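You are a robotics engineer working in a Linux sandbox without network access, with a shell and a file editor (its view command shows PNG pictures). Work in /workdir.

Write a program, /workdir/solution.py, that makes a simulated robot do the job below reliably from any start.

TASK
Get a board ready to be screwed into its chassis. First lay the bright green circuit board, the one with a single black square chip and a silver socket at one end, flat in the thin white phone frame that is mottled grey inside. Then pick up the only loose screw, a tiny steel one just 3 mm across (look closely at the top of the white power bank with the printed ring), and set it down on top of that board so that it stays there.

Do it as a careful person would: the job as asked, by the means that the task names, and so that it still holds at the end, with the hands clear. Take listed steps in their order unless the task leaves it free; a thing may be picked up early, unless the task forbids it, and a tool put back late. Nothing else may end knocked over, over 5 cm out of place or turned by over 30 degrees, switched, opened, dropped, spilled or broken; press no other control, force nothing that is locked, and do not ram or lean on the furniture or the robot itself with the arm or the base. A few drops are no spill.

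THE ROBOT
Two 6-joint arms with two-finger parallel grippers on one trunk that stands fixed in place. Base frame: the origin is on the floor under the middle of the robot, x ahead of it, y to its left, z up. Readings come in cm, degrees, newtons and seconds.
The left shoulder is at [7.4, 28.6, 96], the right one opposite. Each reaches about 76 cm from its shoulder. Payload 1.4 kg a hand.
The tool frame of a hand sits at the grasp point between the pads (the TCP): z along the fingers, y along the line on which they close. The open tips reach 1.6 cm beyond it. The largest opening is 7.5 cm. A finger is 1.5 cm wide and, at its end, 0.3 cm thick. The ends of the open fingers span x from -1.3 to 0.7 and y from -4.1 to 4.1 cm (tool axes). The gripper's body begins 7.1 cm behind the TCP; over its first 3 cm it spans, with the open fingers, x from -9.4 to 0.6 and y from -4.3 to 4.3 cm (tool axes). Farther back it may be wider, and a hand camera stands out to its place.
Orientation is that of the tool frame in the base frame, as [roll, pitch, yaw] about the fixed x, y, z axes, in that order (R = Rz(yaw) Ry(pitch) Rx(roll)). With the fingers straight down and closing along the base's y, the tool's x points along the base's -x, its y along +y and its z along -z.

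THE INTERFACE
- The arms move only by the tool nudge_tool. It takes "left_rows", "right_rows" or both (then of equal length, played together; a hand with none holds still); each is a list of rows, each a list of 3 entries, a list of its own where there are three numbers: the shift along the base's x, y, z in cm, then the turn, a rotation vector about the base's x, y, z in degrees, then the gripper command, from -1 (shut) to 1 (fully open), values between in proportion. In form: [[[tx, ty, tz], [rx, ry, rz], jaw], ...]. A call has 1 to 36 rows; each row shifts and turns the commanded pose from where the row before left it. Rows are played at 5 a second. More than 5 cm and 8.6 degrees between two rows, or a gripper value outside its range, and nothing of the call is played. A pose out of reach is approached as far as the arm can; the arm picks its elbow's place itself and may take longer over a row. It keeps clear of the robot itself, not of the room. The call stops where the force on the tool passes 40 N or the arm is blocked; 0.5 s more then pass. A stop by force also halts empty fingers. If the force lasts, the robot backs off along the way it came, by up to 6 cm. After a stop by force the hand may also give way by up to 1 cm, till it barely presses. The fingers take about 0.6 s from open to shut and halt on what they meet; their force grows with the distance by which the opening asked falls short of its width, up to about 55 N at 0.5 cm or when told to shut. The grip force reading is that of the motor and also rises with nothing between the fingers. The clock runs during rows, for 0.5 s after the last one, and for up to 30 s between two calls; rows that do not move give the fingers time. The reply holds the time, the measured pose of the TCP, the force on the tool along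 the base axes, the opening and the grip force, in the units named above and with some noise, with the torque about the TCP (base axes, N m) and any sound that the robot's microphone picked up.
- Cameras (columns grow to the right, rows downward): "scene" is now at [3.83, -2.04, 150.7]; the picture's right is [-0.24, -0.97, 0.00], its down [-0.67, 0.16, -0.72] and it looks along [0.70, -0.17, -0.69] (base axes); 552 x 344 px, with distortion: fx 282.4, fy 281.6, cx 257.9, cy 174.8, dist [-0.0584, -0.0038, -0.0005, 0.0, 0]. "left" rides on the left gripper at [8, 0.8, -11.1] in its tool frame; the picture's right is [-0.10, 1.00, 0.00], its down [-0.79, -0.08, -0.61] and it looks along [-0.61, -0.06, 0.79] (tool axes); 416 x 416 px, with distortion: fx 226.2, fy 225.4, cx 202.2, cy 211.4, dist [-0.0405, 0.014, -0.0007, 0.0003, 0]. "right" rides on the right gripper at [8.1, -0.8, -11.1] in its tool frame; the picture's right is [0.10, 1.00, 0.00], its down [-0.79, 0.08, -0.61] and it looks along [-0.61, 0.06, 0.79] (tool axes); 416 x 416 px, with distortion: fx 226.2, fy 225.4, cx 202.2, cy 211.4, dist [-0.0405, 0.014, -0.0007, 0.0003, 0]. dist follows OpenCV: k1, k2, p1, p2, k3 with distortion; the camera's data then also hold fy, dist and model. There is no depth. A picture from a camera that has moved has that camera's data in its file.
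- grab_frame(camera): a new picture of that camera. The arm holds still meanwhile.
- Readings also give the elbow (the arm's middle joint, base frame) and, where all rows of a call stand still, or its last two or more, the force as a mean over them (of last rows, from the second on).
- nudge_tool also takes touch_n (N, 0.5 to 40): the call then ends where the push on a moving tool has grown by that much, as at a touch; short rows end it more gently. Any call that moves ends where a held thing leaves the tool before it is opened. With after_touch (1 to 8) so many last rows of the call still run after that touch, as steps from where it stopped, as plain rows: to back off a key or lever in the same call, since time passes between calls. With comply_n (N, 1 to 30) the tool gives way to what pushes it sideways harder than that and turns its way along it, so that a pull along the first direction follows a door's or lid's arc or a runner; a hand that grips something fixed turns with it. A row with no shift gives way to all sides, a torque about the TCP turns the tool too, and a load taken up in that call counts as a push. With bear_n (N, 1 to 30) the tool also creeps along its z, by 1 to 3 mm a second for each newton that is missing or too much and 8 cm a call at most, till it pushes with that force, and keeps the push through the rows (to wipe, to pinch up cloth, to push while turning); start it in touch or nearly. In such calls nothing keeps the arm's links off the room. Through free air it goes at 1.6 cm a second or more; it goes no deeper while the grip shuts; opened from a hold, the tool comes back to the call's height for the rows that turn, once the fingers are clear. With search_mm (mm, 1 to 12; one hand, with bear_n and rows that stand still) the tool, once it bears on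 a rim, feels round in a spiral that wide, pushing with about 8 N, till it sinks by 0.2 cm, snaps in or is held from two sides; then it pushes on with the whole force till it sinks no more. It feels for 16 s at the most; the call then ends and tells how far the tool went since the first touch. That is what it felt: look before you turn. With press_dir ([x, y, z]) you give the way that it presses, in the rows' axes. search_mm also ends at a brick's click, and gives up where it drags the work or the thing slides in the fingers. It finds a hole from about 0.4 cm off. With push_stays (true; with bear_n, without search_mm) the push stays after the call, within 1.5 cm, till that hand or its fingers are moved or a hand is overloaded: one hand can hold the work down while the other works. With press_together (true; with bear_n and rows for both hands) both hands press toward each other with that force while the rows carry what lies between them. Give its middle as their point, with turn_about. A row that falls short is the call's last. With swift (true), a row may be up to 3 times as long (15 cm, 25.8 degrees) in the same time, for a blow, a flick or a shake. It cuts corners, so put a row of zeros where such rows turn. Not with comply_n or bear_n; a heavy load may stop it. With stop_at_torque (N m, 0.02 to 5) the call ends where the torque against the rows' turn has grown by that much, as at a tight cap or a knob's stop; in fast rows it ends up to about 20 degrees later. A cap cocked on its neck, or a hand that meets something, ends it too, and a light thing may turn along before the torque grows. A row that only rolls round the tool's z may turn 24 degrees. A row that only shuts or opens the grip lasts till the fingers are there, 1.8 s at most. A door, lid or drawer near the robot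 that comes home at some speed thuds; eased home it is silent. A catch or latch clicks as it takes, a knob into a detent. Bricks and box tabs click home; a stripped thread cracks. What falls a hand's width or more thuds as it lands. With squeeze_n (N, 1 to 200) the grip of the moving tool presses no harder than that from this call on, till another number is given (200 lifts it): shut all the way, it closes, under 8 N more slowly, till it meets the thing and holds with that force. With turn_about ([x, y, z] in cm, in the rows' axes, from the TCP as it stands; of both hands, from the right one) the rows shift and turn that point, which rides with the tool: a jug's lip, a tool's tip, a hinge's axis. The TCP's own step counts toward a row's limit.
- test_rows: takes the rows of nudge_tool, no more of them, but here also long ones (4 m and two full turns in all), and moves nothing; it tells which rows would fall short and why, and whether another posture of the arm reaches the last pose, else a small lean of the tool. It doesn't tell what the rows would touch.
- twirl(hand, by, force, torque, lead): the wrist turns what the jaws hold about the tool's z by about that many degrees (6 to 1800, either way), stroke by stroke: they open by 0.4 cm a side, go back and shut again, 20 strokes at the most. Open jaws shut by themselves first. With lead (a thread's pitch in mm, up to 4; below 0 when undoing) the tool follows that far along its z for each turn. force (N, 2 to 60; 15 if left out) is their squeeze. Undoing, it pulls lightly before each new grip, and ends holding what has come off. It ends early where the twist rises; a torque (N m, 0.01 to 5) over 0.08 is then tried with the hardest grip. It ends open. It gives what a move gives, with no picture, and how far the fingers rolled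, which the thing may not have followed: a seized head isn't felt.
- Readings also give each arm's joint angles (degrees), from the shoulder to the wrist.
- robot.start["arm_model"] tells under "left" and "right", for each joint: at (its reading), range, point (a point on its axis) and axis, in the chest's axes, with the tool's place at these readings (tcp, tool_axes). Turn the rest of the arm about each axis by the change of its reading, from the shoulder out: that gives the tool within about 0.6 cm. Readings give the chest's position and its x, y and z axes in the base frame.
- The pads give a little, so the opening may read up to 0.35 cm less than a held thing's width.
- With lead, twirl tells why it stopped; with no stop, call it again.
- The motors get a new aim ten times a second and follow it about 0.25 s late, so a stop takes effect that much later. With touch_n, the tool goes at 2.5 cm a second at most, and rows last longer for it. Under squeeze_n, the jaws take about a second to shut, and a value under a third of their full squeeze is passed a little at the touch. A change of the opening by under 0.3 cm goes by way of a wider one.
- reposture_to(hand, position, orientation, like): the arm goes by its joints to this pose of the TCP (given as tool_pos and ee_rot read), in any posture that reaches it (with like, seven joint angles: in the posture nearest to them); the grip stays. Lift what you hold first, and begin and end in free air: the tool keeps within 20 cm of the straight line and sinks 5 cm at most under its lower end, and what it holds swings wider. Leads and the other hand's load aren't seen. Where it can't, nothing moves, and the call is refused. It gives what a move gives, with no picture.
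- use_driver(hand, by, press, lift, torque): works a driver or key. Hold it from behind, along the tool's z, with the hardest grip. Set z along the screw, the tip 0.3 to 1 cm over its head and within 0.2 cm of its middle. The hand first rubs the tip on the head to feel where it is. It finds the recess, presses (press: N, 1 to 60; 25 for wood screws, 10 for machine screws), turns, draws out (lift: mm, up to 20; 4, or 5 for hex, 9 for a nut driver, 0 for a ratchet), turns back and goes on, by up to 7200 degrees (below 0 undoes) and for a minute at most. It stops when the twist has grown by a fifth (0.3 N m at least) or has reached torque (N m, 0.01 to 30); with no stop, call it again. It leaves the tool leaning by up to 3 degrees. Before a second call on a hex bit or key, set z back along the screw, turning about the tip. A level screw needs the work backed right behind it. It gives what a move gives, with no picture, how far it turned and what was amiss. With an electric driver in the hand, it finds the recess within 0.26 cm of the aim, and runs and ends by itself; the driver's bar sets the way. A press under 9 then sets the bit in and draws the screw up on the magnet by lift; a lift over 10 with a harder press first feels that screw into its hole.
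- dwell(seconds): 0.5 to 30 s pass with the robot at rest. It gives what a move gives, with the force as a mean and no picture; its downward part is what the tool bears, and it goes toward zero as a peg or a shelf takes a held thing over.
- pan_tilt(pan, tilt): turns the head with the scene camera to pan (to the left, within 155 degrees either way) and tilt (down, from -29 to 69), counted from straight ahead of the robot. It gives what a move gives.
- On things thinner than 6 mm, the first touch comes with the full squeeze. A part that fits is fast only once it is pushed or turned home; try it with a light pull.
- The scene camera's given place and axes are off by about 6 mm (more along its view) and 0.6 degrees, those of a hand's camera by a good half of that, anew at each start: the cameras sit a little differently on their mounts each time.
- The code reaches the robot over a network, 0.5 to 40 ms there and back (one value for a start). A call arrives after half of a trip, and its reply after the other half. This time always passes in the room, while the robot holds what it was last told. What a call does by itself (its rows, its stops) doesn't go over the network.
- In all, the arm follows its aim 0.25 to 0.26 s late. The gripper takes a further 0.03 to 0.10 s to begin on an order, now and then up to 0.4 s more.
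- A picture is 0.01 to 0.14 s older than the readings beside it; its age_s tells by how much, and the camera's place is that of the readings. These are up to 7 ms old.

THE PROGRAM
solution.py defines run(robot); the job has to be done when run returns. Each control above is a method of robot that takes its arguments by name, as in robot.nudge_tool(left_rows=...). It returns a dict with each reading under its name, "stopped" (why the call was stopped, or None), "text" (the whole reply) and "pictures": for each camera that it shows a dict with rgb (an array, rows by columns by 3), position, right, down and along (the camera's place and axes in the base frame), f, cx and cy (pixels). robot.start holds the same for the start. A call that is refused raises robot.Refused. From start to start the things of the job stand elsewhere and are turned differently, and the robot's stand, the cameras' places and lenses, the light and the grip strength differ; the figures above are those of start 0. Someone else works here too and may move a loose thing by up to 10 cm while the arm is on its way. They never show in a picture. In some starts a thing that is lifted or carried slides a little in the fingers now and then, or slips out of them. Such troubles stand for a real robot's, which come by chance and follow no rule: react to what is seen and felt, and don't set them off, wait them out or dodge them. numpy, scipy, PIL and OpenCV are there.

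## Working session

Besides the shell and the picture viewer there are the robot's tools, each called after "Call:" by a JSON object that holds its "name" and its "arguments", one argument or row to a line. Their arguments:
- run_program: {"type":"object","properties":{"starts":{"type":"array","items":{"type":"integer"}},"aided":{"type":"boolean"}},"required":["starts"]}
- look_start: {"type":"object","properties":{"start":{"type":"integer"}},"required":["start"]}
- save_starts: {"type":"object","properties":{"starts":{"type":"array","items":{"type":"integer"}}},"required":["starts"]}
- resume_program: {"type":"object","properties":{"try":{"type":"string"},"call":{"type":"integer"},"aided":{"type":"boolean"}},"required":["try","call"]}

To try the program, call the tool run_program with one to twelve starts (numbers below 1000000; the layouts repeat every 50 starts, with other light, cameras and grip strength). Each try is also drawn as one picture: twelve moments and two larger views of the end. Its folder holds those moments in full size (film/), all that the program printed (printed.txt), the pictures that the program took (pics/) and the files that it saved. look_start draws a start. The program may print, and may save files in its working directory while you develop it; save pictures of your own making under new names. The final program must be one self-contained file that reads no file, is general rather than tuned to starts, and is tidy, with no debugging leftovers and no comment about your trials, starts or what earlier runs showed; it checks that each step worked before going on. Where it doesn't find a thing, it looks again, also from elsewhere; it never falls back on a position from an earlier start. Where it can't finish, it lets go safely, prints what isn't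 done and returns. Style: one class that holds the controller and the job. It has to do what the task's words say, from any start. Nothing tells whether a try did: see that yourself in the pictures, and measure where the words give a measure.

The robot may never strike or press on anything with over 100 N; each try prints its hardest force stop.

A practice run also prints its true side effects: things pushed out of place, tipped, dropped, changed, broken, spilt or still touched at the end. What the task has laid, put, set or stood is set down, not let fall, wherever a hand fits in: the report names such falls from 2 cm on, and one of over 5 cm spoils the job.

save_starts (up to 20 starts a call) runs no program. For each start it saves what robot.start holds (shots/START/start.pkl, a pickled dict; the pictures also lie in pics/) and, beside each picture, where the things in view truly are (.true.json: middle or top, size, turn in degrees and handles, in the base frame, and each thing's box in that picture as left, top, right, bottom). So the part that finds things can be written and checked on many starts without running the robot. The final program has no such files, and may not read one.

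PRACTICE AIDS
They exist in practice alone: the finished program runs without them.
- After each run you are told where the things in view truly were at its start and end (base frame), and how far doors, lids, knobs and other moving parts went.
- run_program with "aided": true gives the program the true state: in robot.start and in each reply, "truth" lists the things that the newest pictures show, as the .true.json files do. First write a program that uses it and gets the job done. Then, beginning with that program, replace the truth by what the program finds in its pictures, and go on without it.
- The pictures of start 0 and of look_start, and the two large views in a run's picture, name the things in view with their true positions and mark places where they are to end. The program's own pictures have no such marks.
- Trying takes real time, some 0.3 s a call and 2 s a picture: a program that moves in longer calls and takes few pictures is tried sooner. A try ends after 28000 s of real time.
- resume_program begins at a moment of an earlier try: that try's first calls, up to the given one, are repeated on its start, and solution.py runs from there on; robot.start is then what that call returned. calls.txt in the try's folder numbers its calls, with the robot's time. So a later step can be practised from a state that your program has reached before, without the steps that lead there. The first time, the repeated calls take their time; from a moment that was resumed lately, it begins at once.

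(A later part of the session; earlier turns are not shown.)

```bash
cd /workdir && cat src/a_head.py src/b_kin.py
```

```text
"""Lay the green board in the phone frame, then set the loose screw down on the board.

Lengths are in cm and angles in degrees. A pose is a 4 x 4 matrix in the base frame, and the
pose of a hand is taken midway between the ends of its fingers. The arms' readings are off by
some degrees, so every close look at a thing that lies flat also tells how the hand truly stands.
"""
import itertools
from contextlib import suppress
from types import SimpleNamespace

import cv2
import numpy as np
from scipy.ndimage import map_coordinates, median_filter
from scipy.optimize import least_squares
from scipy.spatial.transform import Rotation

HANDS = ("left", "right")
JOINTS = [0, 1, 3, 4, 5, 6]
BENCH_HEIGHT = 76.0
TIP_BEYOND_TCP = 1.6
WIDEST_OPENING = 7.5
PAD_GIVE = 0.04
TIP_CORNERS = np.array([[0.6, 0, 0], [-0.46, 0, 0]])
POISE_HEIGHT = 1.2
CREEP = 0.6
CARRY_HEIGHT = 79.6
STEEPEST_LEAN = 47
SHANK_LEAN = 14
CELL = 0.05

BOARD = SimpleNamespace(name="board", length=9.0, width=6.0, height=0.16, corner=0.4)
SOCKET = SimpleNamespace(length=1.35, width=1.0, height=0.45, corner=0, foot=(3.8, 0, 0.16))
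CHIP = (-2.6, 0, 0.25)
FRAME = SimpleNamespace(name="frame", length=14.9, width=7.3, height=0.6, corner=1.4)
BANK = SimpleNamespace(name="power bank", length=19.0, width=8.0, height=1.8, corner=1.4)
# The bank's outline doesn't tell its ends apart, so its button is given room at both.
BUTTON = SimpleNamespace(length=2.6, width=2.6, height=1.0, corner=1.3, feet=[(-8.1, -2.5, 1.8), (8.1, 2.5, 1.8)])
# The fingers let go of the screw by a hair only: on opening wider they would drag the board along.
SCREW = SimpleNamespace(name="screw", width=0.3, height=0.3, squeeze=8, opening=3.0, parting=0.7)
# Spots on the board for the screw, each with a cost; the plain field before the socket is best.
SCREW_SPOTS = {(2, 0): 0, (2.1, 1.2): 1, (2.1, -1.2): 1, (0, 0): 2, (-0.3, 1.4): 3, (-0.3, -1.4): 3, (-2.6, 0): 5}

# Outline of a finger as its own hand's camera sees it; y counts from the finger's pad.
FINGER = np.array([
    [-3.41, 0.0, -4.19], [-2.24, 0.0, -2.30], [-1.13, 0.0, -0.80], [-0.46, 0.0, -0.15],
    [0.64, 0.0, -0.16], [0.5, 0.35, 0.0], [0.5, 0.53, -1.02], [0.5, 0.82, -2.64],
    [0.5, 1.64, -4.62], [0.5, 2.36, -6.35]])


def pose(position=(0, 0, 0), turn=(0, 0, 0)):
    """The pose with this position and rotation vector."""
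    matrix = np.eye(4)
    matrix[:3, :3] = cv2.Rodrigues(np.radians(np.asarray(turn, float)))[0]
    matrix[:3, 3] = position
    return matrix


def turn_of(matrix):
    return Rotation.from_matrix(matrix[:3, :3]).as_rotvec(degrees=True)


def yaw_of(matrix):
    return np.degrees(np.arctan2(matrix[1, 0], matrix[0, 0]))


def wrap(angle, period=360):
    return (angle + period / 2) % period - period / 2


def inverse(matrix):
    return np.linalg.inv(matrix)


def apply(matrix, points):
    return np.asarray(points, float) @ matrix[:3, :3].T + matrix[:3, 3]


def about(point, turn):
    """The motion that turns everything about this point."""
    return pose(point, turn) @ pose(-np.asarray(point, float))


def raised(matrix, height):
    return pose((0, 0, height)) @ matrix


def hand_pose(point, yaw=0.0, lean=0.0):
    """Fingers down on the point with the camera facing along yaw; lean swings the wrist back."""
    return pose(point, (0, 0, yaw)) @ pose(turn=(0, 180 - lean, 0))


def resting_pose(point, yaw, lean):
    """Like hand_pose, but resting at the point's height, with the part of the pads that comes lowest around it."""
    hand = hand_pose(point, yaw, lean) @ pose((-0.13 - lean / 130, 0, 0))
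    return raised(hand, point[2] - apply(hand, TIP_CORNERS)[:, 2].min())


def distance_outside(thing, place, points):
    """How far points lie outside a thing's outline, seen from above; negative inside it."""
    beyond = np.abs(apply(inverse(place), points)[..., :2]) - [thing.length / 2, thing.width / 2] + thing.corner
    return np.linalg.norm(beyond.clip(0), axis=-1) + beyond.max(-1).clip(max=0) - thing.corner


def blur(image, sigma):
    return cv2.GaussianBlur(image.astype(np.float32), (0, 0), sigma / CELL)


def grow(image, radius):
    disc = cv2.getStructuringElement(cv2.MORPH_ELLIPSE, (2 * round(radius / CELL) + 1,) * 2)
    return cv2.dilate(image.astype(np.float32), disc).astype(image.dtype)


def around(image, radius):
    """The highest value on a circle round each cell."""
    cells = round(radius / CELL)
    circle = cv2.circle(np.zeros((2 * cells + 3,) * 2, np.uint8), (cells + 1, cells + 1), cells, 1, 2)
    return cv2.dilate(image.astype(np.float32), circle)


def other_hand(hand):
    return HANDS[1 - HANDS.index(hand)]


def require(condition, trouble):
    if not condition:
        raise RuntimeError(trouble)


class Job:
    def __init__(self, robot):
        self.robot = robot
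        self.state = robot.start
        self.arms = {hand: self.describe_arm(hand) for hand in HANDS}
        self.places, self.doubted_places = {}, []
        self.board_view = self.bare_view = None
        self.screw, self.support, self.misses = None, None, []
        self.poor_grips, self.troubles = [], []

    # ------------------------------------------------------------------ kinematics

    def describe_arm(self, hand):
        start = self.robot.start
        model = start["arm_model"][hand]
        chest = np.array(start["chest position"])
        axes = np.array(model["axis"])[JOINTS]
        tool = pose(chest + model["tcp"], turn_of(np.array(model["tool_axes"]).T))
        return SimpleNamespace(
            at=np.array(model["at"])[JOINTS], range=np.array(model["range"])[JOINTS],
            points=np.array(model["point"])[JOINTS] + chest,
            axes=axes / np.linalg.norm(axes, axis=1, keepdims=True),
            tip=tool @ pose((0, 0, TIP_BEYOND_TCP)), aim=self.reading(hand), jaw=1.0,
            mount=inverse(self.reading(hand)) @ self.camera_pose(start["pictures"][hand]),
            mount_shift=np.zeros(3), errors=[], load=None, taken_at=None, touched_at=0.0,
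            shut_opening=0.0, shut_force=0.0, depth=0.0)

    def reading(self, hand):
        turn = Rotation.from_euler("xyz", self.state[hand + "_ee_rot"], degrees=True)
        tool = pose(self.state[hand + "_tool_pos"], turn.as_rotvec(degrees=True))
        return tool @ pose((0, 0, TIP_BEYOND_TCP))

    def error_near(self, hand, point):
        """The tilt and the height that the hand's readings lack there, going by the looks taken nearest."""
        samples = [(1e-9, np.zeros(4))] + [(1 / (np.linalg.norm(place - point) ** 4 + 50), error)
                                           for place, error in self.arms[hand].errors]
        return sum(weight * error for weight, error in samples) / sum(weight for weight, _ in samples)

    def as_true(self, hand, read):
        error = self.error_near(hand, read[:3, 3])
        return raised(about(read[:3, 3], error[:3]) @ read, error[3])

    def as_read(self, hand, true):
        error = self.error_near(hand, true[:3, 3])
        return raised(about(true[:3, 3], -error[:3]) @ true, -error[3])

    def where(self, hand):
        return self.as_true(hand, self.reading(hand))

    def forward(self, hand, angles):
        """The hand's pose at these joint angles, and its Jacobian."""
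        arm = self.arms[hand]
        chain, axes, points = np.eye(4), [], []
        for axis, point, change in zip(arm.axes, arm.points, angles - arm.at):
            axes.append(chain[:3, :3] @ axis)
            points.append(apply(chain, point))
            chain = chain @ about(point, axis * change)
        tip = chain @ arm.tip
        return tip, np.vstack([np.cross(axes, tip[:3, 3] - np.array(points)).T, np.array(axes).T])

    def solve(self, hand, target, margin=1.0):
        """Joint angles for a pose that keep a margin from the stops and from a straight elbow."""
        arm = self.arms[hand]
        low, high = arm.range[:, 0] + margin, arm.range[:, 1] - margin
        low[2] = 18 + 3 * margin
        offset = target[:2, 3] - arm.points[0, :2]
        bearing = np.degrees(np.arctan2(offset[1], offset[0]))
        roll = wrap(np.degrees(np.arctan2(-target[0, 1], target[1, 1])) - bearing)
        angles = np.array([bearing * arm.axes[0, 2], 45, 75, 50, 90, -roll * arm.axes[0, 2]])
        weight = np.array([1, 1, 1, 20, 20, 20.0])
        previous = np.inf
        for step in range(40):
            angles = np.clip(angles, low, high)
            tip, jacobian = self.forward(hand, angles)
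            error = weight * np.r_[target[:3, 3] - tip[:3, 3], np.radians(turn_of(target @ inverse(tip)))]
            size = np.linalg.norm(error)
            if size < 0.01:
                return angles
            if step > 5 and size > 0.95 * previous:
                break
            previous, jacobian = size, jacobian * weight[:, None]
            change = np.degrees(np.linalg.solve(jacobian.T @ jacobian + 0.3 * np.eye(6), jacobian.T @ error))
            angles = angles + change * min(1, 30 / np.abs(change).max())
        return None

    def reaches(self, hand, target, margin=4.0):
        return self.solve(hand, self.as_read(hand, target), margin) is not None

    def bearing(self, hand, point):
        offset = point - self.arms[hand].points[0]
        return np.degrees(np.arctan2(offset[1], offset[0]))

    def stretch(self, hand, point):
        return np.linalg.norm((point - self.arms[hand].points[0])[:2])

    def nearer_hand(self, point):
        return min(HANDS, key=lambda hand: self.stretch(hand, point))

    def swung(self, hand, start, height):
        """The pose after a turn of the shoulder alone that lifts the hand by this height."""
        angles = self.solve(hand, start, 0)
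        twist = self.forward(hand, self.joint_angles(hand) if angles is None else angles)[1][:, 1]
        twist = twist * height / twist[2]
        return pose(twist[:3]) @ about(start[:3, 3], np.degrees(twist[3:])) @ start

    def above(self, hand, target, height):
        """A pose this far over the target; close to it, one that keeps the elbow as it will be down there."""
        if height > 3 and self.reaches(hand, raised(target, height)):
            return raised(target, height)
        return self.as_true(hand, self.swung(hand, self.as_read(hand, target), height))

    # ------------------------------------------------------------------ motion

    def play(self, hand, path, speed=15.0, rest=1, **options):
        """Lead the hand's aim through these poses (as read), at most at this speed in cm/s."""
        arm = self.arms[hand]
        rows = []
        for target in path:
            shift = (target - arm.aim) @ [0, 0, -TIP_BEYOND_TCP, 1]
            turn = turn_of(target @ inverse(arm.aim))
            count = int(np.ceil(max(5 * np.linalg.norm(shift) / speed, np.linalg.norm(turn) / 8, 1e-6)))
            rows += [[(shift[:3] / count).tolist(), (turn / count).tolist(), arm.jaw]] * count
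            arm.aim = target
        rows += [[[0, 0, 0], [0, 0, 0], arm.jaw]] * rest
        told = ""
        for first in range(0, len(rows), 36):
            self.state = self.robot.nudge_tool(**{hand + "_rows": rows[first:first + 36]}, **options)
            told += self.state["text"]
            if self.state["stopped"]:
                break
        if "left the tool" in told:
            arm.load = None
        if self.state["stopped"] or "now the measured" in told:
            arm.aim = self.reading(hand)
        elif "out of reach" in told:
            self.reset_aim(hand)
        require(not self.state["stopped"], f"the {hand} hand stopped: {self.state['stopped']}")

    def reset_aim(self, hand):
        """After a move that fell short, make the hand aim where it is."""
        here = self.reading(hand)
        self.state = self.robot.reposture_to(hand=hand, position=self.state[hand + "_tool_pos"],
                                             orientation=self.state[hand + "_ee_rot"],
                                             like=self.state[hand + "_joint angles"])
        self.arms[hand].aim = here

    def set_jaw(self, hand, opening, **options):
        self.arms[hand].jaw = 2 * opening / WIDEST_OPENING - 1
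        self.play(hand, [], rest=3, **options)

    def joint_angles(self, hand):
        return np.array(self.state[hand + "_joint angles"])[JOINTS]

    def travel(self, hand, target):
        """Go to a pose in free air by way of the joints, not under the straight line, nor over it with a load."""
        arm = self.arms[hand]
        goal = self.as_read(hand, target)
        end = self.solve(hand, goal)
        require(end is not None, f"the {hand} hand can't reach its goal")
        begin, height = self.joint_angles(hand), arm.aim[2, 3]
        count = int(np.abs(end - begin).max() / 5) + 1
        path = []
        for share in np.arange(1, count) / count:
            waypoint = self.forward(hand, begin + share * (end - begin))[0]
            lack = height + share * (goal[2, 3] - height) - waypoint[2, 3]
            path.append(raised(waypoint, lack if arm.load else max(0, lack)))
        self.play(hand, path + [goal], speed=9 if arm.load else 18, rest=3)
        require(np.linalg.norm((goal - self.reading(hand))[:3, 3]) < 3.5, f"the {hand} hand fell short of its goal")

    def approach(self, hand, target, heights, sight):
        """Come down over a target by stages; at each, sight() tells anew where it is, till it stays put."""
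        heights = list(heights)
        for _ in range(len(heights) + 5):
            expected = self.as_read(hand, target)
            self.travel(hand, self.above(hand, target, heights[0]))
            target = sight()
            if np.linalg.norm((self.as_read(hand, target) - expected)[:3, 3]) < 0.3 * heights[0]:
                heights.pop(0)
            if not heights:
                return target
        require(False, f"the {hand} hand's target doesn't stay put")

    def is_over(self, hand, target, tolerance):
        """Whether the hand is within tolerance of a target, along and across its fingers."""
        miss = (self.where(hand) - target)[:2, 3]
        across = target[:2, 1] / np.linalg.norm(target[:2, 1])
        return abs(miss @ [across[1], -across[0]]) < tolerance[0] and abs(miss @ across) < tolerance[1]

    def land(self, hand, target, tolerance, depth, sight=None):
        """Bring the hand down on a surface, again till it rests on the target, which sight() may put right."""
        drift = np.zeros(3)
        for _ in range(6):
            aim = pose(-drift) @ self.as_read(hand, target)
            self.poise(hand, aim, max(min(tolerance) / 2, 0.1))
            self.touch_down(hand, aim[2, 3] - depth)
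            target = sight() if sight else target
            if self.is_over(hand, target, tolerance):
                return target
            drift += 0.7 * ((self.reading(hand) - aim)[:3, 3] * [1, 1, 0] - drift)
            self.lift(hand, POISE_HEIGHT)
        require(False, f"the {hand} hand doesn't come down where it should")

    def poise(self, hand, goal, tolerance):
        """Settle a shoulder's turn above the goal; a fading wiggle frees the joints from their friction."""
        aim = self.swung(hand, goal, POISE_HEIGHT)
        for _ in range(4):
            angles = self.solve(hand, aim, 0)
            require(angles is not None, f"the {hand} hand can't reach down there")
            wiggle = [angles + np.array([0.5, 0, -1.1, 0.7, 0.6, 0.7]) * (-1) ** k * (1 - k / 8) for k in range(8)]
            self.play(hand, [aim] * 3 + [self.forward(hand, each)[0] for each in wiggle] + [aim], speed=6)
            here = self.reading(hand)
            landing = self.swung(hand, here, goal[2, 3] - here[2, 3])
            shift, turn = (goal - landing)[:3, 3], turn_of(goal @ inverse(landing))
            if np.linalg.norm(shift) < tolerance and np.linalg.norm(turn) < 5 * tolerance:
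                return
            aim = pose(0.7 * shift) @ about(aim[:3, 3], 0.7 * turn) @ aim

    def touch_down(self, hand, floor):
        """Lower the hand by the shoulder till it reads this height or trails its aim more than friction explains."""
        arm = self.arms[hand]
        step = POISE_HEIGHT
        for _ in range(20):
            self.play(hand, [self.swung(hand, arm.aim, -step)], speed=2.5)
            here = self.reading(hand)
            lever = np.linalg.norm(here[:2, 3] - arm.points[0, :2])
            arm.touched_at = here[2, 3]
            if here[2, 3] < floor:
                return
            if here[2, 3] - arm.aim[2, 3] > lever * np.radians(1.5):
                self.play(hand, [self.swung(hand, here, -lever * np.radians(0.6))])
                self.stay_down(hand)
                return
            step = np.clip(here[2, 3] - floor, 0.2, 0.35)
        require(False, f"the {hand} hand found no surface under it")

    def stay_down(self, hand):
        """Bring the hand back on the surface if it has come off it since the touch."""
        arm = self.arms[hand]
        for _ in range(4):
            if self.reading(hand)[2, 3] > arm.touched_at + 0.2:
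                self.play(hand, [self.swung(hand, arm.aim, -0.25)], speed=2.5)

    def lift(self, hand, height):
        self.play(hand, [self.swung(hand, self.reading(hand), height + 0.7)], speed=4)

    def rise(self, hand, height=CARRY_HEIGHT):
        lack = height - self.where(hand)[2, 3]
        if lack > 0.5:
            self.lift(hand, lack)

    def grasp(self, hand, thing):
        """Shut the fingers on the thing between them; fingers that rise meanwhile have slid over it."""
        arm, height = self.arms[hand], self.reading(hand)[2, 3]
        with suppress(RuntimeError):
            self.set_jaw(hand, 0, squeeze_n=thing.squeeze)
        arm.load, arm.taken_at = thing, self.where(hand)
        slid_over = thing is SCREW and self.reading(hand)[2, 3] > height + 0.13
        if self.state["stopped"] or slid_over or not self.holds(hand):
            self.release(hand)
            require(False, f"the fingers missed the {thing.name}")

    def grip_reading(self, hand):
        return self.state[hand + "_opening"] - self.arms[hand].shut_opening, self.state[hand + "_finger_force"]

    def holds(self, hand):
        """Whether the load is still there; one so thin that it sinks into the pads shows in the force alone."""
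        arm = self.arms[hand]
        width, force = self.grip_reading(hand)
        if arm.load is None or force < 1.5 or (width < PAD_GIVE and abs(force - arm.shut_force) < 2):
            return False
        return 0.93 * arm.load.width - 0.38 < width < arm.load.width + 0.4

    def release(self, hand):
        arm = self.arms[hand]
        self.set_jaw(hand, arm.load.parting)
        arm.load = None
        self.lift(hand, 3)

    def park(self, hand):
        require(not self.holds(hand), f"the {hand} hand still holds something")
        if self.arms[hand].jaw < 1:
            self.rise(hand)
            self.set_jaw(hand, WIDEST_OPENING)
        target = hand_pose((27, 40 if hand == "left" else -42, 93))
        if np.linalg.norm((target - self.where(hand))[:3, 3]) > 4:
            self.rise(hand, BENCH_HEIGHT + 7)
            self.travel(hand, target)
```

```bash
cd /workdir && cat src/c_vis.py src/d_find.py
```

```text
    # ------------------------------------------------------------------ pictures

    @staticmethod
    def camera_pose(picture):
        axes = np.array([picture["right"], picture["down"], picture["along"]]).T
        return pose(picture["position"], turn_of(axes))

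    @staticmethod
    def project(view, points):
        local = apply(inverse(view.camera), points)
        x, y = (local[..., i] / np.maximum(local[..., 2], 1e-3) for i in (0, 1))
        x, y = np.clip(x, -1.6, 1.6), np.clip(y, -1.6, 1.6)
        lens, r2 = view.lens, x * x + y * y
        k1, k2, p1, p2, k3 = lens["dist"]
        radial = 1 + r2 * (k1 + r2 * (k2 + r2 * k3))
        return np.stack([lens["cx"] + lens["f"] * (x * radial + 2 * p1 * x * y + p2 * (r2 + 2 * x * x)),
                         lens["cy"] + lens["fy"] * (y * radial + p1 * (r2 + 2 * y * y) + 2 * p2 * x * y)], -1)

    @staticmethod
    def sample(image, pixels, mode="constant"):
        return map_coordinates(image, [pixels[..., 1], pixels[..., 0]], order=1, mode=mode)

    def view_of(self, camera, picture):
        """A picture with its camera's true pose and the pixels that the hand itself leaves free."""
        rgb = picture["rgb"].astype(np.float32)
        view = SimpleNamespace(name=camera, lens=picture, rgb=rgb, camera=self.camera_pose(picture),
                               free=np.ones(rgb.shape[:2], np.float32))
        view.pivot = view.camera[:3, 3]
        smooth = cv2.GaussianBlur(rgb, (0, 0), 0.8)
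        view.green = np.clip((smooth[..., 1] - smooth[..., ::2].max(-1)) / (0.12 * smooth[..., 1] + 3), 0, 1)
        view.brown = cv2.dilate((smooth[..., 0] - smooth[..., 2]) / (smooth[..., 0] + 15), np.ones((3, 3)))
        if camera in HANDS:
            arm = self.arms[camera]
            view.hand = self.as_true(camera, view.camera @ inverse(arm.mount))
            view.camera = view.hand @ pose(arm.mount_shift) @ arm.mount
            view.pivot = view.hand[:3, 3]
            for finger in self.finger_outlines(camera):
                self.hide(view, apply(view.hand, finger), 2)
            rack = [[0.6, y, z] for z, ys in ((-6.3, (-7, 0, 7)), (-11, (7, 0, -7))) for y in ys]
            self.hide(view, apply(view.hand, rack), 2)
        return view

    def look(self, camera):
        return self.view_of(camera, self.robot.grab_frame(camera=camera)["pictures"][camera])

    def hide(self, view, polygon, margin):
        pixels = [np.round(self.project(view, polygon)).astype(np.int32)]
        cv2.fillPoly(view.free, pixels, 0)
        cv2.polylines(view.free, pixels, True, 0, 2 * margin + 1)

    def finger_outlines(self, hand):
        finger = FINGER + [0, self.state[hand + "_opening"] / 2, 0]
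        return finger, finger * [1, -1, 1]

    def find_edges(self, view, points, directions, strength, reach):
        """Across each point of an outline, the subpixel place where strength(profile) peaks."""
        pixels = self.project(view, points)
        along = self.project(view, points + 0.01 * directions) - pixels
        normals = along[:, ::-1] * [1, -1] / (np.linalg.norm(along, axis=1, keepdims=True) + 1e-12)
        steps = np.arange(-reach - 1, reach + 1.01, 0.25)
        lines = pixels[:, None] + normals[:, None] * steps[:, None]
        profile = np.stack([self.sample(view.rgb[..., i], lines) for i in range(3)], -1)
        jump = strength(profile[:, :-8], profile[:, 8:], np.stack([lines[:, :-8], lines[:, 8:]]))
        steps = steps[4:-4]
        peak = jump.max(1)
        weight = np.clip(jump - peak[:, None] / 2, 0, None) * (np.abs(steps - steps[jump.argmax(1), None]) < 2.5)
        offsets = (weight * steps).sum(1) / (weight.sum(1) + 1e-9)
        return pixels + normals * offsets[:, None], normals, peak

    def calibrate_mount(self, hand, picture):
        """Find how the camera sits on the hand from where it sees the open fingers."""
        arm = self.arms[hand]
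        points, directions = [], []
        for finger in self.finger_outlines(hand):
            for a, b in zip(finger[:-1], finger[1:]):
                for share in np.arange(0.1, 1, 0.2):
                    points.append(a + share * (b - a))
                    directions.append(b - a)
        points, directions = np.array(points), np.array(directions)
        view = SimpleNamespace(lens=picture, rgb=cv2.GaussianBlur(picture["rgb"].astype(np.float32), (0, 0), 0.7))

        def contrast(inner, outer, _):
            change = inner - outer
            return np.hypot(change.mean(-1), 2.5 * (change[..., 0] - change[..., 2]))

        def misses(shift):
            view.camera = pose(shift) @ arm.mount
            return ((self.project(view, points) - edges) * normals).sum(1)[peak > 14]

        best = np.inf
        for across in ((0, 0, 0), (0.4, 0, 0.3), (-0.4, 0, -0.3), (0, 0.4, 0), (0, -0.4, 0)):
            shift = np.array(across, float)
            for reach in (8, 5, 3, 3):
                view.camera = pose(shift) @ arm.mount
                edges, normals, peak = self.find_edges(view, points, directions, contrast, reach)
                shift = least_squares(lambda s: np.r_[misses(s), s], shift, loss="cauchy", f_scale=0.5).x
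            cost = -np.exp(-misses(shift) ** 2).sum()
            if cost < best:
                best, arm.mount_shift = cost, shift

    @staticmethod
    def rim_of(thing, height=0.0):
        corners = np.array([[1, 1], [-1, 1], [-1, -1], [1, -1]]) * [thing.length / 2, thing.width / 2]
        return np.c_[corners, np.full(4, height)]

    def fit_outline(self, view, thing, guess, slack=(2.0, 0.5), reaches=(8, 4, 2, 2)):
        """Fit a thing's pose to its outline; slack is how far its tilt and height may differ from the guess."""
        corners = self.rim_of(thing)
        points, directions = [], []
        for a, b in zip(corners, np.roll(corners, -1, 0)):
            length = np.linalg.norm(b - a)
            for distance in np.linspace(thing.corner, length - thing.corner, 24):
                points.append(a + (b - a) * distance / length)
                directions.append((b - a) / length)
        points, directions = np.array(points), np.array(directions)
        inside = self.project(view, apply(guess, 0.6 * points + [0, 0, thing.height]))
        green = np.median(self.sample(view.rgb[..., 1], inside, "nearest"))
        tint = np.percentile(self.sample(view.brown, inside, "nearest"), 35)

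        def step_out(outer, inner, lines):
            if thing is BOARD:
                jump = (inner - outer) @ [-1, 1, 0] / (0.07 * green + 3)
            else:
                wood = np.percentile(outer[..., 0], 20, axis=1, keepdims=True)
                jump = (inner - outer) @ [-0.6, 0, 1] / (0.1 * wood + 2)
                jump = jump * (self.sample(view.brown, 1.5 * lines[0] - 0.5 * lines[1]) > tint + 0.09)
                white = inner.min(-1)
                rim = (white - outer.min(-1)) / 10 * (white / white.max(1, keepdims=True).clip(1)) ** 5
                jump = np.where(faces_camera[:, None] & (reach < 9), rim, jump)
            return np.where((self.sample(view.free, lines) > 0.99).all(0), jump, 0)

        def moved(change):
            return pose(change[3:]) @ about(view.pivot, change[:3]) @ guess

        def misses(change):
            return ((self.project(view, apply(moved(change), points)) - edges) * normals).sum(1)

        change = np.zeros(6)
        for reach in reaches:
            eye = apply(inverse(moved(change)), view.camera[:3, 3])
            faces_camera = np.cross(eye - points, directions)[:, 2] > 0
            points[:, 2] = np.where(faces_camera & (thing is BOARD), 0, thing.height)
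            edges, normals, peak = self.find_edges(view, apply(moved(change), points),
                                                   directions @ moved(change)[:3, :3].T, step_out, reach)
            found = peak > 1
            if found.sum() < 12:
                return None
            prior = 0.8 / np.array([slack[0], slack[0], 60, 30, 30, slack[1]])
            fit = least_squares(lambda c: np.r_[misses(c)[found], c * prior], change,
                                loss="soft_l1" if reach > 2 else "cauchy", f_scale=0.5)
            change = fit.x
        pixels = self.project(view, apply(moved(change), points))
        visible = self.sample(cv2.erode(view.free, np.ones((5, 5))), pixels) > 0.99
        if thing is not BOARD:
            visible &= self.sample(view.green, pixels) < 0.9
        good = found & visible & (np.abs(misses(change)) < 1.0)
        return SimpleNamespace(pose=moved(change), support=good.sum() / max(visible.sum(), 1), seen=good.mean(),
                               sides=good.reshape(4, -1).sum(1), edges=edges[good],
                               strain=np.abs(change[[0, 1, 5]] / [slack[0], slack[0], slack[1]]).max())

    def guess_places(self, view, thing, centre, radius, base, count=4):
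        """The likeliest poses of a thing, from a picture redrawn as seen from straight above."""
        cell = 0.35
        steps = np.arange(-radius - thing.length / 2, radius + thing.length / 2, cell)
        x, y = np.meshgrid(centre[0] + steps, centre[1] + steps)
        pixels = self.project(view, np.stack([x, y, np.full_like(x, base + thing.height / 2)], -1))
        known = self.sample(view.free, pixels) > 0.99
        if known.sum() < 100:
            return []
        rgb = np.stack([self.sample(view.rgb[..., i], pixels) for i in range(3)], -1)
        alike = self.sample(view.green, pixels)
        if thing is not BOARD:
            wood = np.percentile(rgb[..., 2][known], 35)
            pale = np.clip((rgb.min(-1) / (wood + 1) - 1.25) / 0.6, 0, 1)
            alike = np.maximum(pale, alike) if thing is FRAME else pale
        evidence = np.where(known, alike - 0.5, 0).astype(np.float32)
        span = np.arange(-int(thing.length * 0.6 / cell) - 3, int(thing.length * 0.6 / cell) + 4) * cell
        u, v = np.meshgrid(span, span)
        yaws, scores = np.arange(0, 180, 6), []
        for yaw in np.radians(yaws):
            outside = np.maximum(np.abs(u * np.cos(yaw) + v * np.sin(yaw)) - thing.length / 2,
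                                 np.abs(v * np.cos(yaw) - u * np.sin(yaw)) - thing.width / 2)
            inner, ring = outside < -0.2, (outside > 0.3) & (outside < 1.5)
            kernel = (inner / inner.sum() - ring / ring.sum()).astype(np.float32)
            scores.append(cv2.filter2D(evidence, -1, kernel, borderType=cv2.BORDER_CONSTANT))
        score, yaw = np.max(scores, 0), yaws[np.argmax(scores, 0)]
        score[np.hypot(x - centre[0], y - centre[1]) > radius] = 0
        guesses = []
        while len(guesses) < count and score.max() > 0.3:
            best = np.unravel_index(score.argmax(), score.shape)
            guesses.append((score[best], pose((x[best], y[best], base), (0, 0, yaw[best]))))
            score[np.hypot(x - x[best], y - y[best]) < 4] = 0
        return guesses

    # ------------------------------------------------------------------ finding things

    def survey(self):
        """With both hands out of the way, note where the head camera sees the three things."""
        for hand in HANDS:
            self.park(hand)
        self.places.pop(BOARD.name, None)
        for pan, tilt in ((-4, 54), (-25, 60), (18, 60), (-4, 42)):
            self.state = self.robot.pan_tilt(pan=pan, tilt=tilt)
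            view = self.look("scene")
            for thing in (BANK, FRAME, BOARD):
                ranked = []
                for score, guess in self.guess_places(view, thing, (52, -4), 42, BENCH_HEIGHT):
                    view.pivot = guess[:3, 3]
                    fit = self.fit_outline(view, thing, guess, (0.3, 0.3), (3, 2, 2))
                    if score > 0.6 and fit and fit.support > 0.78 and (fit.strain < 15 or thing is BOARD):
                        ranked.append((score + fit.support - fit.strain / 200, guess[:3, 3], yaw_of(fit.pose)))
                if ranked:
                    _, position, yaw = max(ranked, key=lambda entry: entry[0])
                    self.places[thing.name] = pose(position, (0, 0, yaw))
                    if thing is BOARD:
                        self.places[BOARD.name] = self.socket_ahead(view, self.places[BOARD.name])
                    if thing is BANK:
                        self.hide(view, apply(self.places[BANK.name], self.rim_of(BANK, 1.0)), 0)
            missing = [thing.name for thing in (BANK, FRAME, BOARD) if thing.name not in self.places]
            if not missing:
                return
        require(False, "not found on the bench: " + ", ".join(missing))

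    def best_fit(self, view, thing, guess, slack, radius=13.0):
        """The best fit of a thing's outline at or around a guess, facing the same way, or None."""
        others = self.guess_places(view, thing, guess[:2, 3], radius, guess[2, 3], 2) if radius else []
        rival = FRAME if thing is BANK else BANK
        guesses = [guess] + [other for _, other in others
                             if distance_outside(rival, self.places[rival.name], other[:3, 3]) > 0]
        fits = [self.fit_outline(view, thing, each, slack, reaches)
                for each in guesses for reaches in ((5, 3, 2, 2), (24, 14, 8, 5, 3, 2))]

        def credible(fit):
            if np.linalg.norm((fit.pose - guess)[:3, 3]) < 0.7 and fit.strain < 1.5:
                return fit.support > 0.5 and fit.seen > 0.2
            return fit.support > 0.75 and fit.seen > 0.3 and fit.strain < 4 and (fit.sides > 4).sum() >= 3

        fits = [fit for fit in fits if fit and credible(fit)]
        for fit in fits:
            fit.pose = fit.pose @ pose(turn=(0, 0, 180 * (fit.pose[:3, 0] @ guess[:3, 0] < 0)))
        return max(fits, key=lambda fit: fit.seen + fit.support - 0.03 * fit.strain, default=None)

    def spot(self, view, thing, radius=13.0):
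        """Find a flat-lying thing in a hand's picture, and learn from it how the hand truly stands."""
        arm = self.arms[view.name]
        last = self.places[thing.name]
        known = any(np.linalg.norm(place - view.pivot) < 10 for place, _ in arm.errors)
        fit = self.best_fit(view, thing, raised(last, BENCH_HEIGHT - last[2, 3]),
                            (1.5, 0.5) if known else (4.0, 1.2), radius)
        require(fit, f"the {view.name} hand's camera doesn't find the {thing.name}")
        tilt = np.degrees(np.cross(fit.pose[:3, 2], [0, 0, 1]))
        levelling = about(view.pivot, tilt)
        sag = BENCH_HEIGHT - (levelling @ fit.pose)[2, 3]
        levelling = raised(levelling, sag)
        error = self.error_near(view.name, view.pivot) + np.r_[tilt, sag]
        view.camera, view.hand = levelling @ view.camera, levelling @ view.hand
        view.pivot = view.hand[:3, 3]
        arm.errors = [entry for entry in arm.errors if np.linalg.norm(entry[0] - view.pivot) > 9]
        arm.errors.append((view.pivot, error))
        place = levelling @ fit.pose
        self.shift_thing(thing, pose(place[:3, 3], (0, 0, yaw_of(place))))
        return self.places[thing.name]

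    def shift_thing(self, thing, place):
        """Note a thing's new place; what lies on it goes along."""
        last = self.places[thing.name]
        if thing is self.support:
            self.screw = apply(place @ inverse(last), self.screw)
        if thing is FRAME and distance_outside(FRAME, last, self.places[BOARD.name][:3, 3]) < 0:
            self.places[BOARD.name] = place @ inverse(last) @ self.places[BOARD.name]
        self.places[thing.name] = place

    def viewpoint(self, hand, point, yaw=None, least_lean=18):
        """A pose within reach that has the point well in view, a little way ahead of the fingers."""
        bearing = self.bearing(hand, point)
        for facing in (bearing if yaw is None else yaw, bearing):
            for lean in range(least_lean, 52, 4):
                target = hand_pose(point, facing, lean) @ pose((-1.5, 0, -8))
                if self.reaches(hand, target, 7):
                    return target
        require(False, f"the {hand} hand can't get a view there")

    def inspect(self, hand, thing, yaw=None, least_lean=14):
        """Take a good look at a thing from above, moving again if it isn't where it was thought to be."""
        self.park(other_hand(hand))
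        for turn in (0, 0, 25, -25):
            point = np.r_[self.places[thing.name][:2, 3], BENCH_HEIGHT + thing.height]
            facing = (self.bearing(hand, point) if yaw is None else yaw) + turn
            self.travel(hand, self.viewpoint(hand, point, facing, least_lean))
            view = self.look(hand)
            with suppress(RuntimeError):
                if np.linalg.norm(self.spot(view, thing)[:2, 3] - point[:2]) < 2.5:
                    return view
        require(False, f"the {hand} hand's camera doesn't find the {thing.name}")
```

```bash
cd /workdir && cat src/e_board.py src/g_job.py src/dev.py /tmp/t19.py
```

```text
    # ------------------------------------------------------------------ the board

    def socket_ahead(self, view, board):
        """The board's pose, turned so that its x axis points from the black chip to the socket."""
        patch = np.array(CHIP) + list(itertools.product(np.linspace(-0.5, 0.5, 5), np.linspace(-0.5, 0.5, 5), [0]))
        return min([board, board @ pose(turn=(0, 0, 180))],
                   key=lambda end: np.median(self.sample(view.rgb[..., 1], self.project(view, apply(end, patch)))))

    def board_grips(self):
        """The ways to hold the board, by its long edges or by its socket, with the hand's pose in its axes."""
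        def grip(hand, width, cost):
            cost += 0.3 * lean + 0.12 * max(0, lean - 30) ** 2
            return SimpleNamespace(name=BOARD.name, squeeze=15, pose=hand, width=width, parting=width + 1.4, cost=cost)

        for lean, yaw in itertools.product(range(6, 43, 6), (0, 180)):
            yield grip(resting_pose(SOCKET.foot, yaw + 90, lean), SOCKET.length, 0)
            yield grip(resting_pose(SOCKET.foot, yaw, lean), SOCKET.width, 12)
            for along in (0, -3):
                hand = pose(turn=(0, 0, yaw)) @ resting_pose((along, 0, 0), 0, lean)
                tips = apply(self.places[BOARD.name] @ hand, [[0, -3.9, 0], [0, 3.9, 0]])
                if all(distance_outside(other, self.places[other.name], tips).min() > 1 for other in (FRAME, BANK)):
                    yield grip(hand, BOARD.width, abs(along))

    def seat(self, flip, along, roll=0, pitch=0):
        """The board's pose in the frame; if tilted, it stands on one edge there, ready to be laid down."""
        flat = self.places[FRAME.name] @ pose((0, 0, FRAME.height), (0, 0, flip)) @ pose((along, 0, 0))
        edge = (np.sign(pitch) * BOARD.length / 2, -np.sign(roll) * BOARD.width / 2, 0)
        return flat @ about(edge, (roll, pitch, 0))

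    def strain(self, hand, target, margin):
        """How awkward a pose is: more so with a stretched elbow, infinitely when out of reach."""
        angles = self.solve(hand, self.as_read(hand, target), margin)
        if angles is None or -target[2, 2] < np.cos(np.radians(STEEPEST_LEAN)):
            return np.inf
        return 0.5 * max(0, 50 - angles[2])

    def easiest_seat(self, hand, grip, margin, worst=np.inf):
        """The cost and the terms of the flattest, most central seat that the hand reaches with this grip."""
        tilts = {(roll, 0) for roll in range(-24, 25, 4)} | {(0, pitch) for pitch in range(-12, 13, 4)}
        options = sorted((abs(roll) + 1.3 * abs(pitch) + 3 * abs(along), flip, along, roll, pitch)
                         for flip in (0, 180) for along in (0, -1.2, 1.2) for roll, pitch in tilts)
        best = None
        for cost, *terms in options:
            if cost < worst:
                cost += self.strain(hand, self.seat(*terms) @ grip, margin)
                if cost < worst:
                    worst, best = cost, terms
        return worst, best

    def plan_board(self, hands):
        """Choose the hand and the grip that both pick the board up and lay it in the frame."""
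        best, plan = 80, None
        for grip, hand in itertools.product(sorted(self.board_grips(), key=lambda grip: grip.cost), hands):
            if grip.cost < best:
                cost = grip.cost + self.strain(hand, self.places[BOARD.name] @ grip.pose, 4)
                rest, terms = self.easiest_seat(hand, grip.pose, 5, best - cost)
                if terms:
                    best, plan = cost + rest, (hand, grip)
        require(plan, "no grip both picks the board up and reaches the frame")
        return plan

    def sight_board(self, view):
        """The loose board's pose; where it touches the frame, it need not lie level."""
        board = self.places[BOARD.name]
        points = list(itertools.product(np.linspace(-4.5, 4.5, 7), np.linspace(-3, 3, 5), [0]))
        if distance_outside(FRAME, self.places[FRAME.name], apply(board, points)).min() > 0.8:
            return self.spot(view, BOARD)
        fit = self.best_fit(view, BOARD, board, (6.0, 0.5))
        require(fit, f"the {view.name} hand's camera doesn't find the board at the frame")
        self.places[BOARD.name] = fit.pose
        return fit.pose

    def pick_board(self, hand, grip):
        """Close in on the board by sight till the fingers straddle the right spot, and lift it."""
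        def sight():
            return self.sight_board(self.look(hand)) @ grip.pose

        self.set_jaw(hand, min(grip.width + 2.2, WIDEST_OPENING))
        target = self.approach(hand, self.places[BOARD.name] @ grip.pose, (7, 3), sight)
        self.land(hand, target, (0.7 if grip.width == BOARD.width else 0.35, 0.6), 0.5, sight)
        self.grasp(hand, grip)
        self.rise(hand)

    def held_board(self, view, grip):
        """The grip, put right for any slide that the camera sees; a droop evens out as the board is set down."""
        fit = self.best_fit(view, BOARD, view.hand @ inverse(grip), (6.0, 0.4), 0)
        require(self.holds(view.name), "the board is no longer in the hand")
        seen = inverse(fit.pose) @ view.hand if fit else grip
        if seen[2, 3] < grip[2, 3] - 0.15:
            return grip
        return pose((seen - grip)[:3, 3]) @ about(grip[:3, 3], (0, 0, yaw_of(seen @ inverse(grip)))) @ grip

    def seating_pose(self, hand, grip):
        """The hand's pose that seats the board, and the pose in which the board then lies."""
        terms = self.easiest_seat(hand, grip, 3)[1]
        require(terms, "the frame is out of reach with this grip")
        return self.seat(*terms) @ grip, self.seat(*terms[:2])

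    def sight_seat(self, hand, grip):
        """Look at the frame from where the hand will hold the board, which then hides it."""
        def sight():
            self.spot(self.look(hand), FRAME)
            return self.seating_pose(hand, grip)[0]

        self.approach(hand, self.seating_pose(hand, grip)[0], (7, 3), sight)
        self.lift(hand, 4)

    def confirm_frame(self, view):
        """Make sure that the frame is still under the board, unless it has turned up there after such a doubt."""
        place = self.places[FRAME.name]
        fit = self.best_fit(view, FRAME, place, (1.5, 0.5), 0)
        witnesses = self.doubted_places + ([fit.pose] if fit else [])
        if all(np.linalg.norm((witness - place)[:2, 3]) > 2 for witness in witnesses):
            self.doubted_places.append(place)
            require(False, "the frame is no longer where it was")

    def place_board(self, hand, grip):
        """Carry the board over the frame, see how it sits in the fingers, set it down and let go."""
        self.travel(hand, self.above(hand, self.seating_pose(hand, grip)[0], 2.5))
        view = self.look(hand)
        self.confirm_frame(view)
        target, self.places[BOARD.name] = self.seating_pose(hand, self.held_board(view, grip))
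        self.land(hand, target, (0.3, 0.3), 0.05)
        self.release(hand)

    def board_is_seated(self):
        """Whether the board lies flat on the frame's floor and within its outline."""
        centre = self.places[BOARD.name][:3, 3]
        if distance_outside(FRAME, self.places[FRAME.name], centre) > 0.5:
            return False
        view = self.inspect(self.bare_view.name if self.bare_view else self.nearer_hand(centre), FRAME)
        board, eye = self.sight_board(view), view.camera[:3, 3]
        ray = board[:3, 3] - eye
        board[:3, 3] = eye + ray * (BENCH_HEIGHT + FRAME.height - eye[2]) / ray[2]
        self.board_view, view.board = view, board
        overhang = distance_outside(FRAME, self.places[FRAME.name], apply(board, self.rim_of(BOARD))).max()
        allowed = 0.5 if self.bare_view or len(self.troubles) > 3 else 0.15
        return overhang < allowed and board[2, 2] > np.cos(np.radians(4))

    def lay_board(self):
        self.survey()
        if not self.board_is_seated():
            hand = self.plan_board(HANDS)[0]
            self.inspect(hand, FRAME)
            grip = self.plan_board([hand])[1]
            self.sight_seat(hand, grip.pose)
            self.pick_board(hand, grip)
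            self.place_board(hand, grip.pose)
            require(self.board_is_seated(), "the board doesn't lie flat within the frame")


    # ------------------------------------------------------------------ the job

    def get_ready(self):
        """Learn how each camera sits and what each gripper reads when it is shut on nothing."""
        for hand, arm in self.arms.items():
            self.calibrate_mount(hand, self.robot.start["pictures"][hand])
            self.set_jaw(hand, 0, squeeze_n=SCREW.squeeze)
            arm.shut_opening, arm.shut_force = self.state[hand + "_opening"], self.state[hand + "_finger_force"]
            self.set_jaw(hand, WIDEST_OPENING)

    def let_go(self):
        """Put whatever a hand still holds back where it was taken from, and lift the hands off the work."""
        for hand, arm in self.arms.items():
            self.rise(hand)
            if self.holds(hand):
                self.travel(hand, self.above(hand, arm.taken_at, 3))
                self.land(hand, arm.taken_at, (1.5, 1.5), 0.1)
                self.release(hand)
            arm.load = None

    def withdraw(self):
        self.let_go()
        for hand in HANDS:
            self.park(hand)

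    def attempt(self, steps, tries):
        """Carry out steps in order, starting afresh whenever a check fails; tells how many are done."""
        for _ in range(tries):
            done = 0
            try:
                self.let_go()
                for step in steps:
                    step()
                    done += 1
                break
            except (RuntimeError, self.robot.Refused) as trouble:
                print(f"Trouble: {trouble}.")
                self.troubles.append(str(trouble))
                if self.troubles.count(str(trouble)) > 5:
                    break
        return done

    def run(self):
        self.attempt([self.get_ready], 3)
        done = self.attempt([self.lay_board, self.set_screw], 20)
        for part in ("the board isn't laid in the frame", "the screw isn't set on the board")[done:]:
            print(f"Not done: {part}.")
        self.attempt([self.withdraw], 3)


import pickle,builtins,copy,traceback,time
_out=open('out.txt','w')
def print(*a): builtins.print(*a,file=_out,flush=True)
np.set_printoptions(precision=2,suppress=True,linewidth=200)
class Dev(Job):
    log=[]; truth={}
    def say(s,h,tag=''):
        L=s.state; a=s.arms[h]; r=s.reading(h); w=s.where(h)
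        print('   ',tag,h[0],'true',w[:3,3],'lag',(r-a.aim)[:3,3],np.round(turn_of(r@inverse(a.aim)),1),'F',L.get(h+'_mean force',L[h+'_ft_force']),'op',L[h+'_opening'],L[h+'_finger_force'],L['stopped'] or '',L['clock'])
    def look(s,c):
        r=s.robot.grab_frame(camera=c); s.truth={t['name']:t for t in r.get('truth',[])}
        arms={h:copy.deepcopy(vars(a)) for h,a in s.arms.items()}
        s.log.append(dict(cam=c,pic=r['pictures'][c],state={k:v for k,v in s.state.items() if k not in('pictures','text')},truth=s.truth,arms=arms,places=dict(s.places),screw=s.screw,support=s.support and s.support.name))
        print('  look#%d'%(len(s.log)-1),c,'t=%.0f'%s.state['clock'],' '.join('%s%s/%s/%s'%(n.split()[-1],t['centre'],t.get('yaw'),t.get('tilt')) for n,t in s.truth.items() if n in('charging board','tiny loose screw')))
        return s.view_of(c,r['pictures'][c])
    def spot(s,view,thing,*a,**k):
        f=super().spot(view,thing,*a,**k); p=s.places[thing.name]
        print('    spot',thing.name,p[:3,3],'%.1f'%yaw_of(p),'err',s.error_near(view.name,view.pivot),'q',s.joint_angles(view.name))
        return f
    def survey(s,*a):
        super().survey(*a); print('survey',{k:(v[:3,3],round(yaw_of(v))) for k,v in s.places.items()})
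    def plan_board(s,*a):
        t=time.process_time(); p=super().plan_board(*a); g=p[1].pose; print('plan',p[0],'w',p[1].width,g[:3,3],'face %.0f lean %.0f'%(np.degrees(np.arctan2(-g[0,1],g[1,1])),np.degrees(np.arccos(-g[2,2]))),'%.1fs'%(time.process_time()-t)); return p
    def easiest_seat(s,h,g,m,*a):
        r=super().easiest_seat(h,g,m,*a)
        if not a: print('    seat',r,'grip',g[:3,3],turn_of(g@pose(turn=(0,180,0))))
        return r
    def land(s,h,T,*a,**k):
        a=list(a)
        if len(a)>2:
            sg=a[2]
            def sg2():
                nonlocal T
                T=sg(); print('    sighted miss',apply(inverse(T),s.where(h)[:3,3])); return T
            a[2]=sg2
        r=super().land(h,T,*a,**k); w=s.where(h); s.say(h,'landed miss %s %s'%((w-T)[:3,3],np.round(turn_of(w@inverse(T)),1))); return r
    def touch_down(s,h,floor):
        s.say(h,'poised'); s.trace=[]; 
        try: super().touch_down(h,floor)
        finally: print('    trace z-floor/aim-floor',' '.join('%.2f/%.2f'%(z-floor,a-floor) for z,a in s.trace)); s.trace=None
        s.say(h,'down')
    trace=None
    def board_is_seated(s):
        r=super().board_is_seated(); m=inverse(s.places['frame'])@s.places['board']; print('    seated',r,m[:3,3],yaw_of(m)); return r
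    def play(s,h,*a,**k):
        try: super().play(h,*a,**k)
        finally:
            if s.trace is not None: s.trace.append((s.reading(h)[2,3],s.arms[h].aim[2,3]))
            x=[l for l in s.state['text'].splitlines() if not l.startswith(('left_','right_','clock','chest','head','left joints','right joints','truth'))]
            x=[l for l in x if not l.startswith('stops so far')]
            if x: print('    TEXT',str(x)[:300])
    def set_jaw(s,h,o,**k):
        super().set_jaw(h,o,**k); s.say(h,'jaw %.1f'%o)
    def plan_screw(s):
        t=time.process_time(); p=super().plan_screw(); print('PLAN',p[0],p[1].name,p[2:],'%.1fs'%(time.process_time()-t)); return p
    def find_screw(s):
        super().find_screw(); print('FOUND',s.screw,s.support and s.support.name)
    def peaks(s,tag,r):
        P,S=r; S=S.copy(); o=[]
        for k in range(3):
            i=np.unravel_index(S.argmax(),S.shape); o.append('%.1f@%s'%(S[i],np.round(P[i][:2],1))); S[np.linalg.norm(P-P[i],axis=-1)<.8]=0
        print('    specks',tag,*o); return r
    def specks_on_bank(s,*a): return s.peaks('bank',super().specks_on_bank(*a))
    def specks_on_bench(s,*a): return s.peaks('wood',super().specks_on_bench(*a))
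    def specks_on_board(s): return s.peaks('board',super().specks_on_board())
    def pick_screw(s,h,l):
        r=super().pick_screw(h,l); s.say(h,'PICKED lean %d'%r); return r
    def stand_screw_up(s):
        print('STANDUP',sum(s.poor_grips)); super().stand_screw_up()
    def dump(s): pickle.dump(s.log,open('log.pkl','wb'))
def guarded(robot,body,cls=None):
    j=(cls or Dev)(robot)
    try: body(j)
    except Exception: print(traceback.format_exc())
    finally: j.dump()
def closeup(j,h,P,turn=0,aheads=(7,5,3,1,-1)):
    y=j.bearing(h,P)+turn
    for ahead in aheads:
        for lean in range(22+2*ahead,48,3):
            T=resting_pose(apply(pose(P,(0,0,y)),(ahead,0,2.6)),y,lean)
            if j.reaches(h,T,5):
                j.travel(h,T); print('CLOSE',ahead,lean); v=j.look(h); j.orient(v,FRAME); return
def body(j):
    j.run()
    try:
        P=np.r_[j.screw[:2],76.8]; h=j.nearer_hand(P)
        closeup(j,h,P); closeup(j,h,P,35); closeup(j,h,P,0,(0,-1)); print('FINAL'); j.park(h); j.look(h)
    except Exception as e: print('no final look',e)
def run(robot): guarded(robot,body)
```

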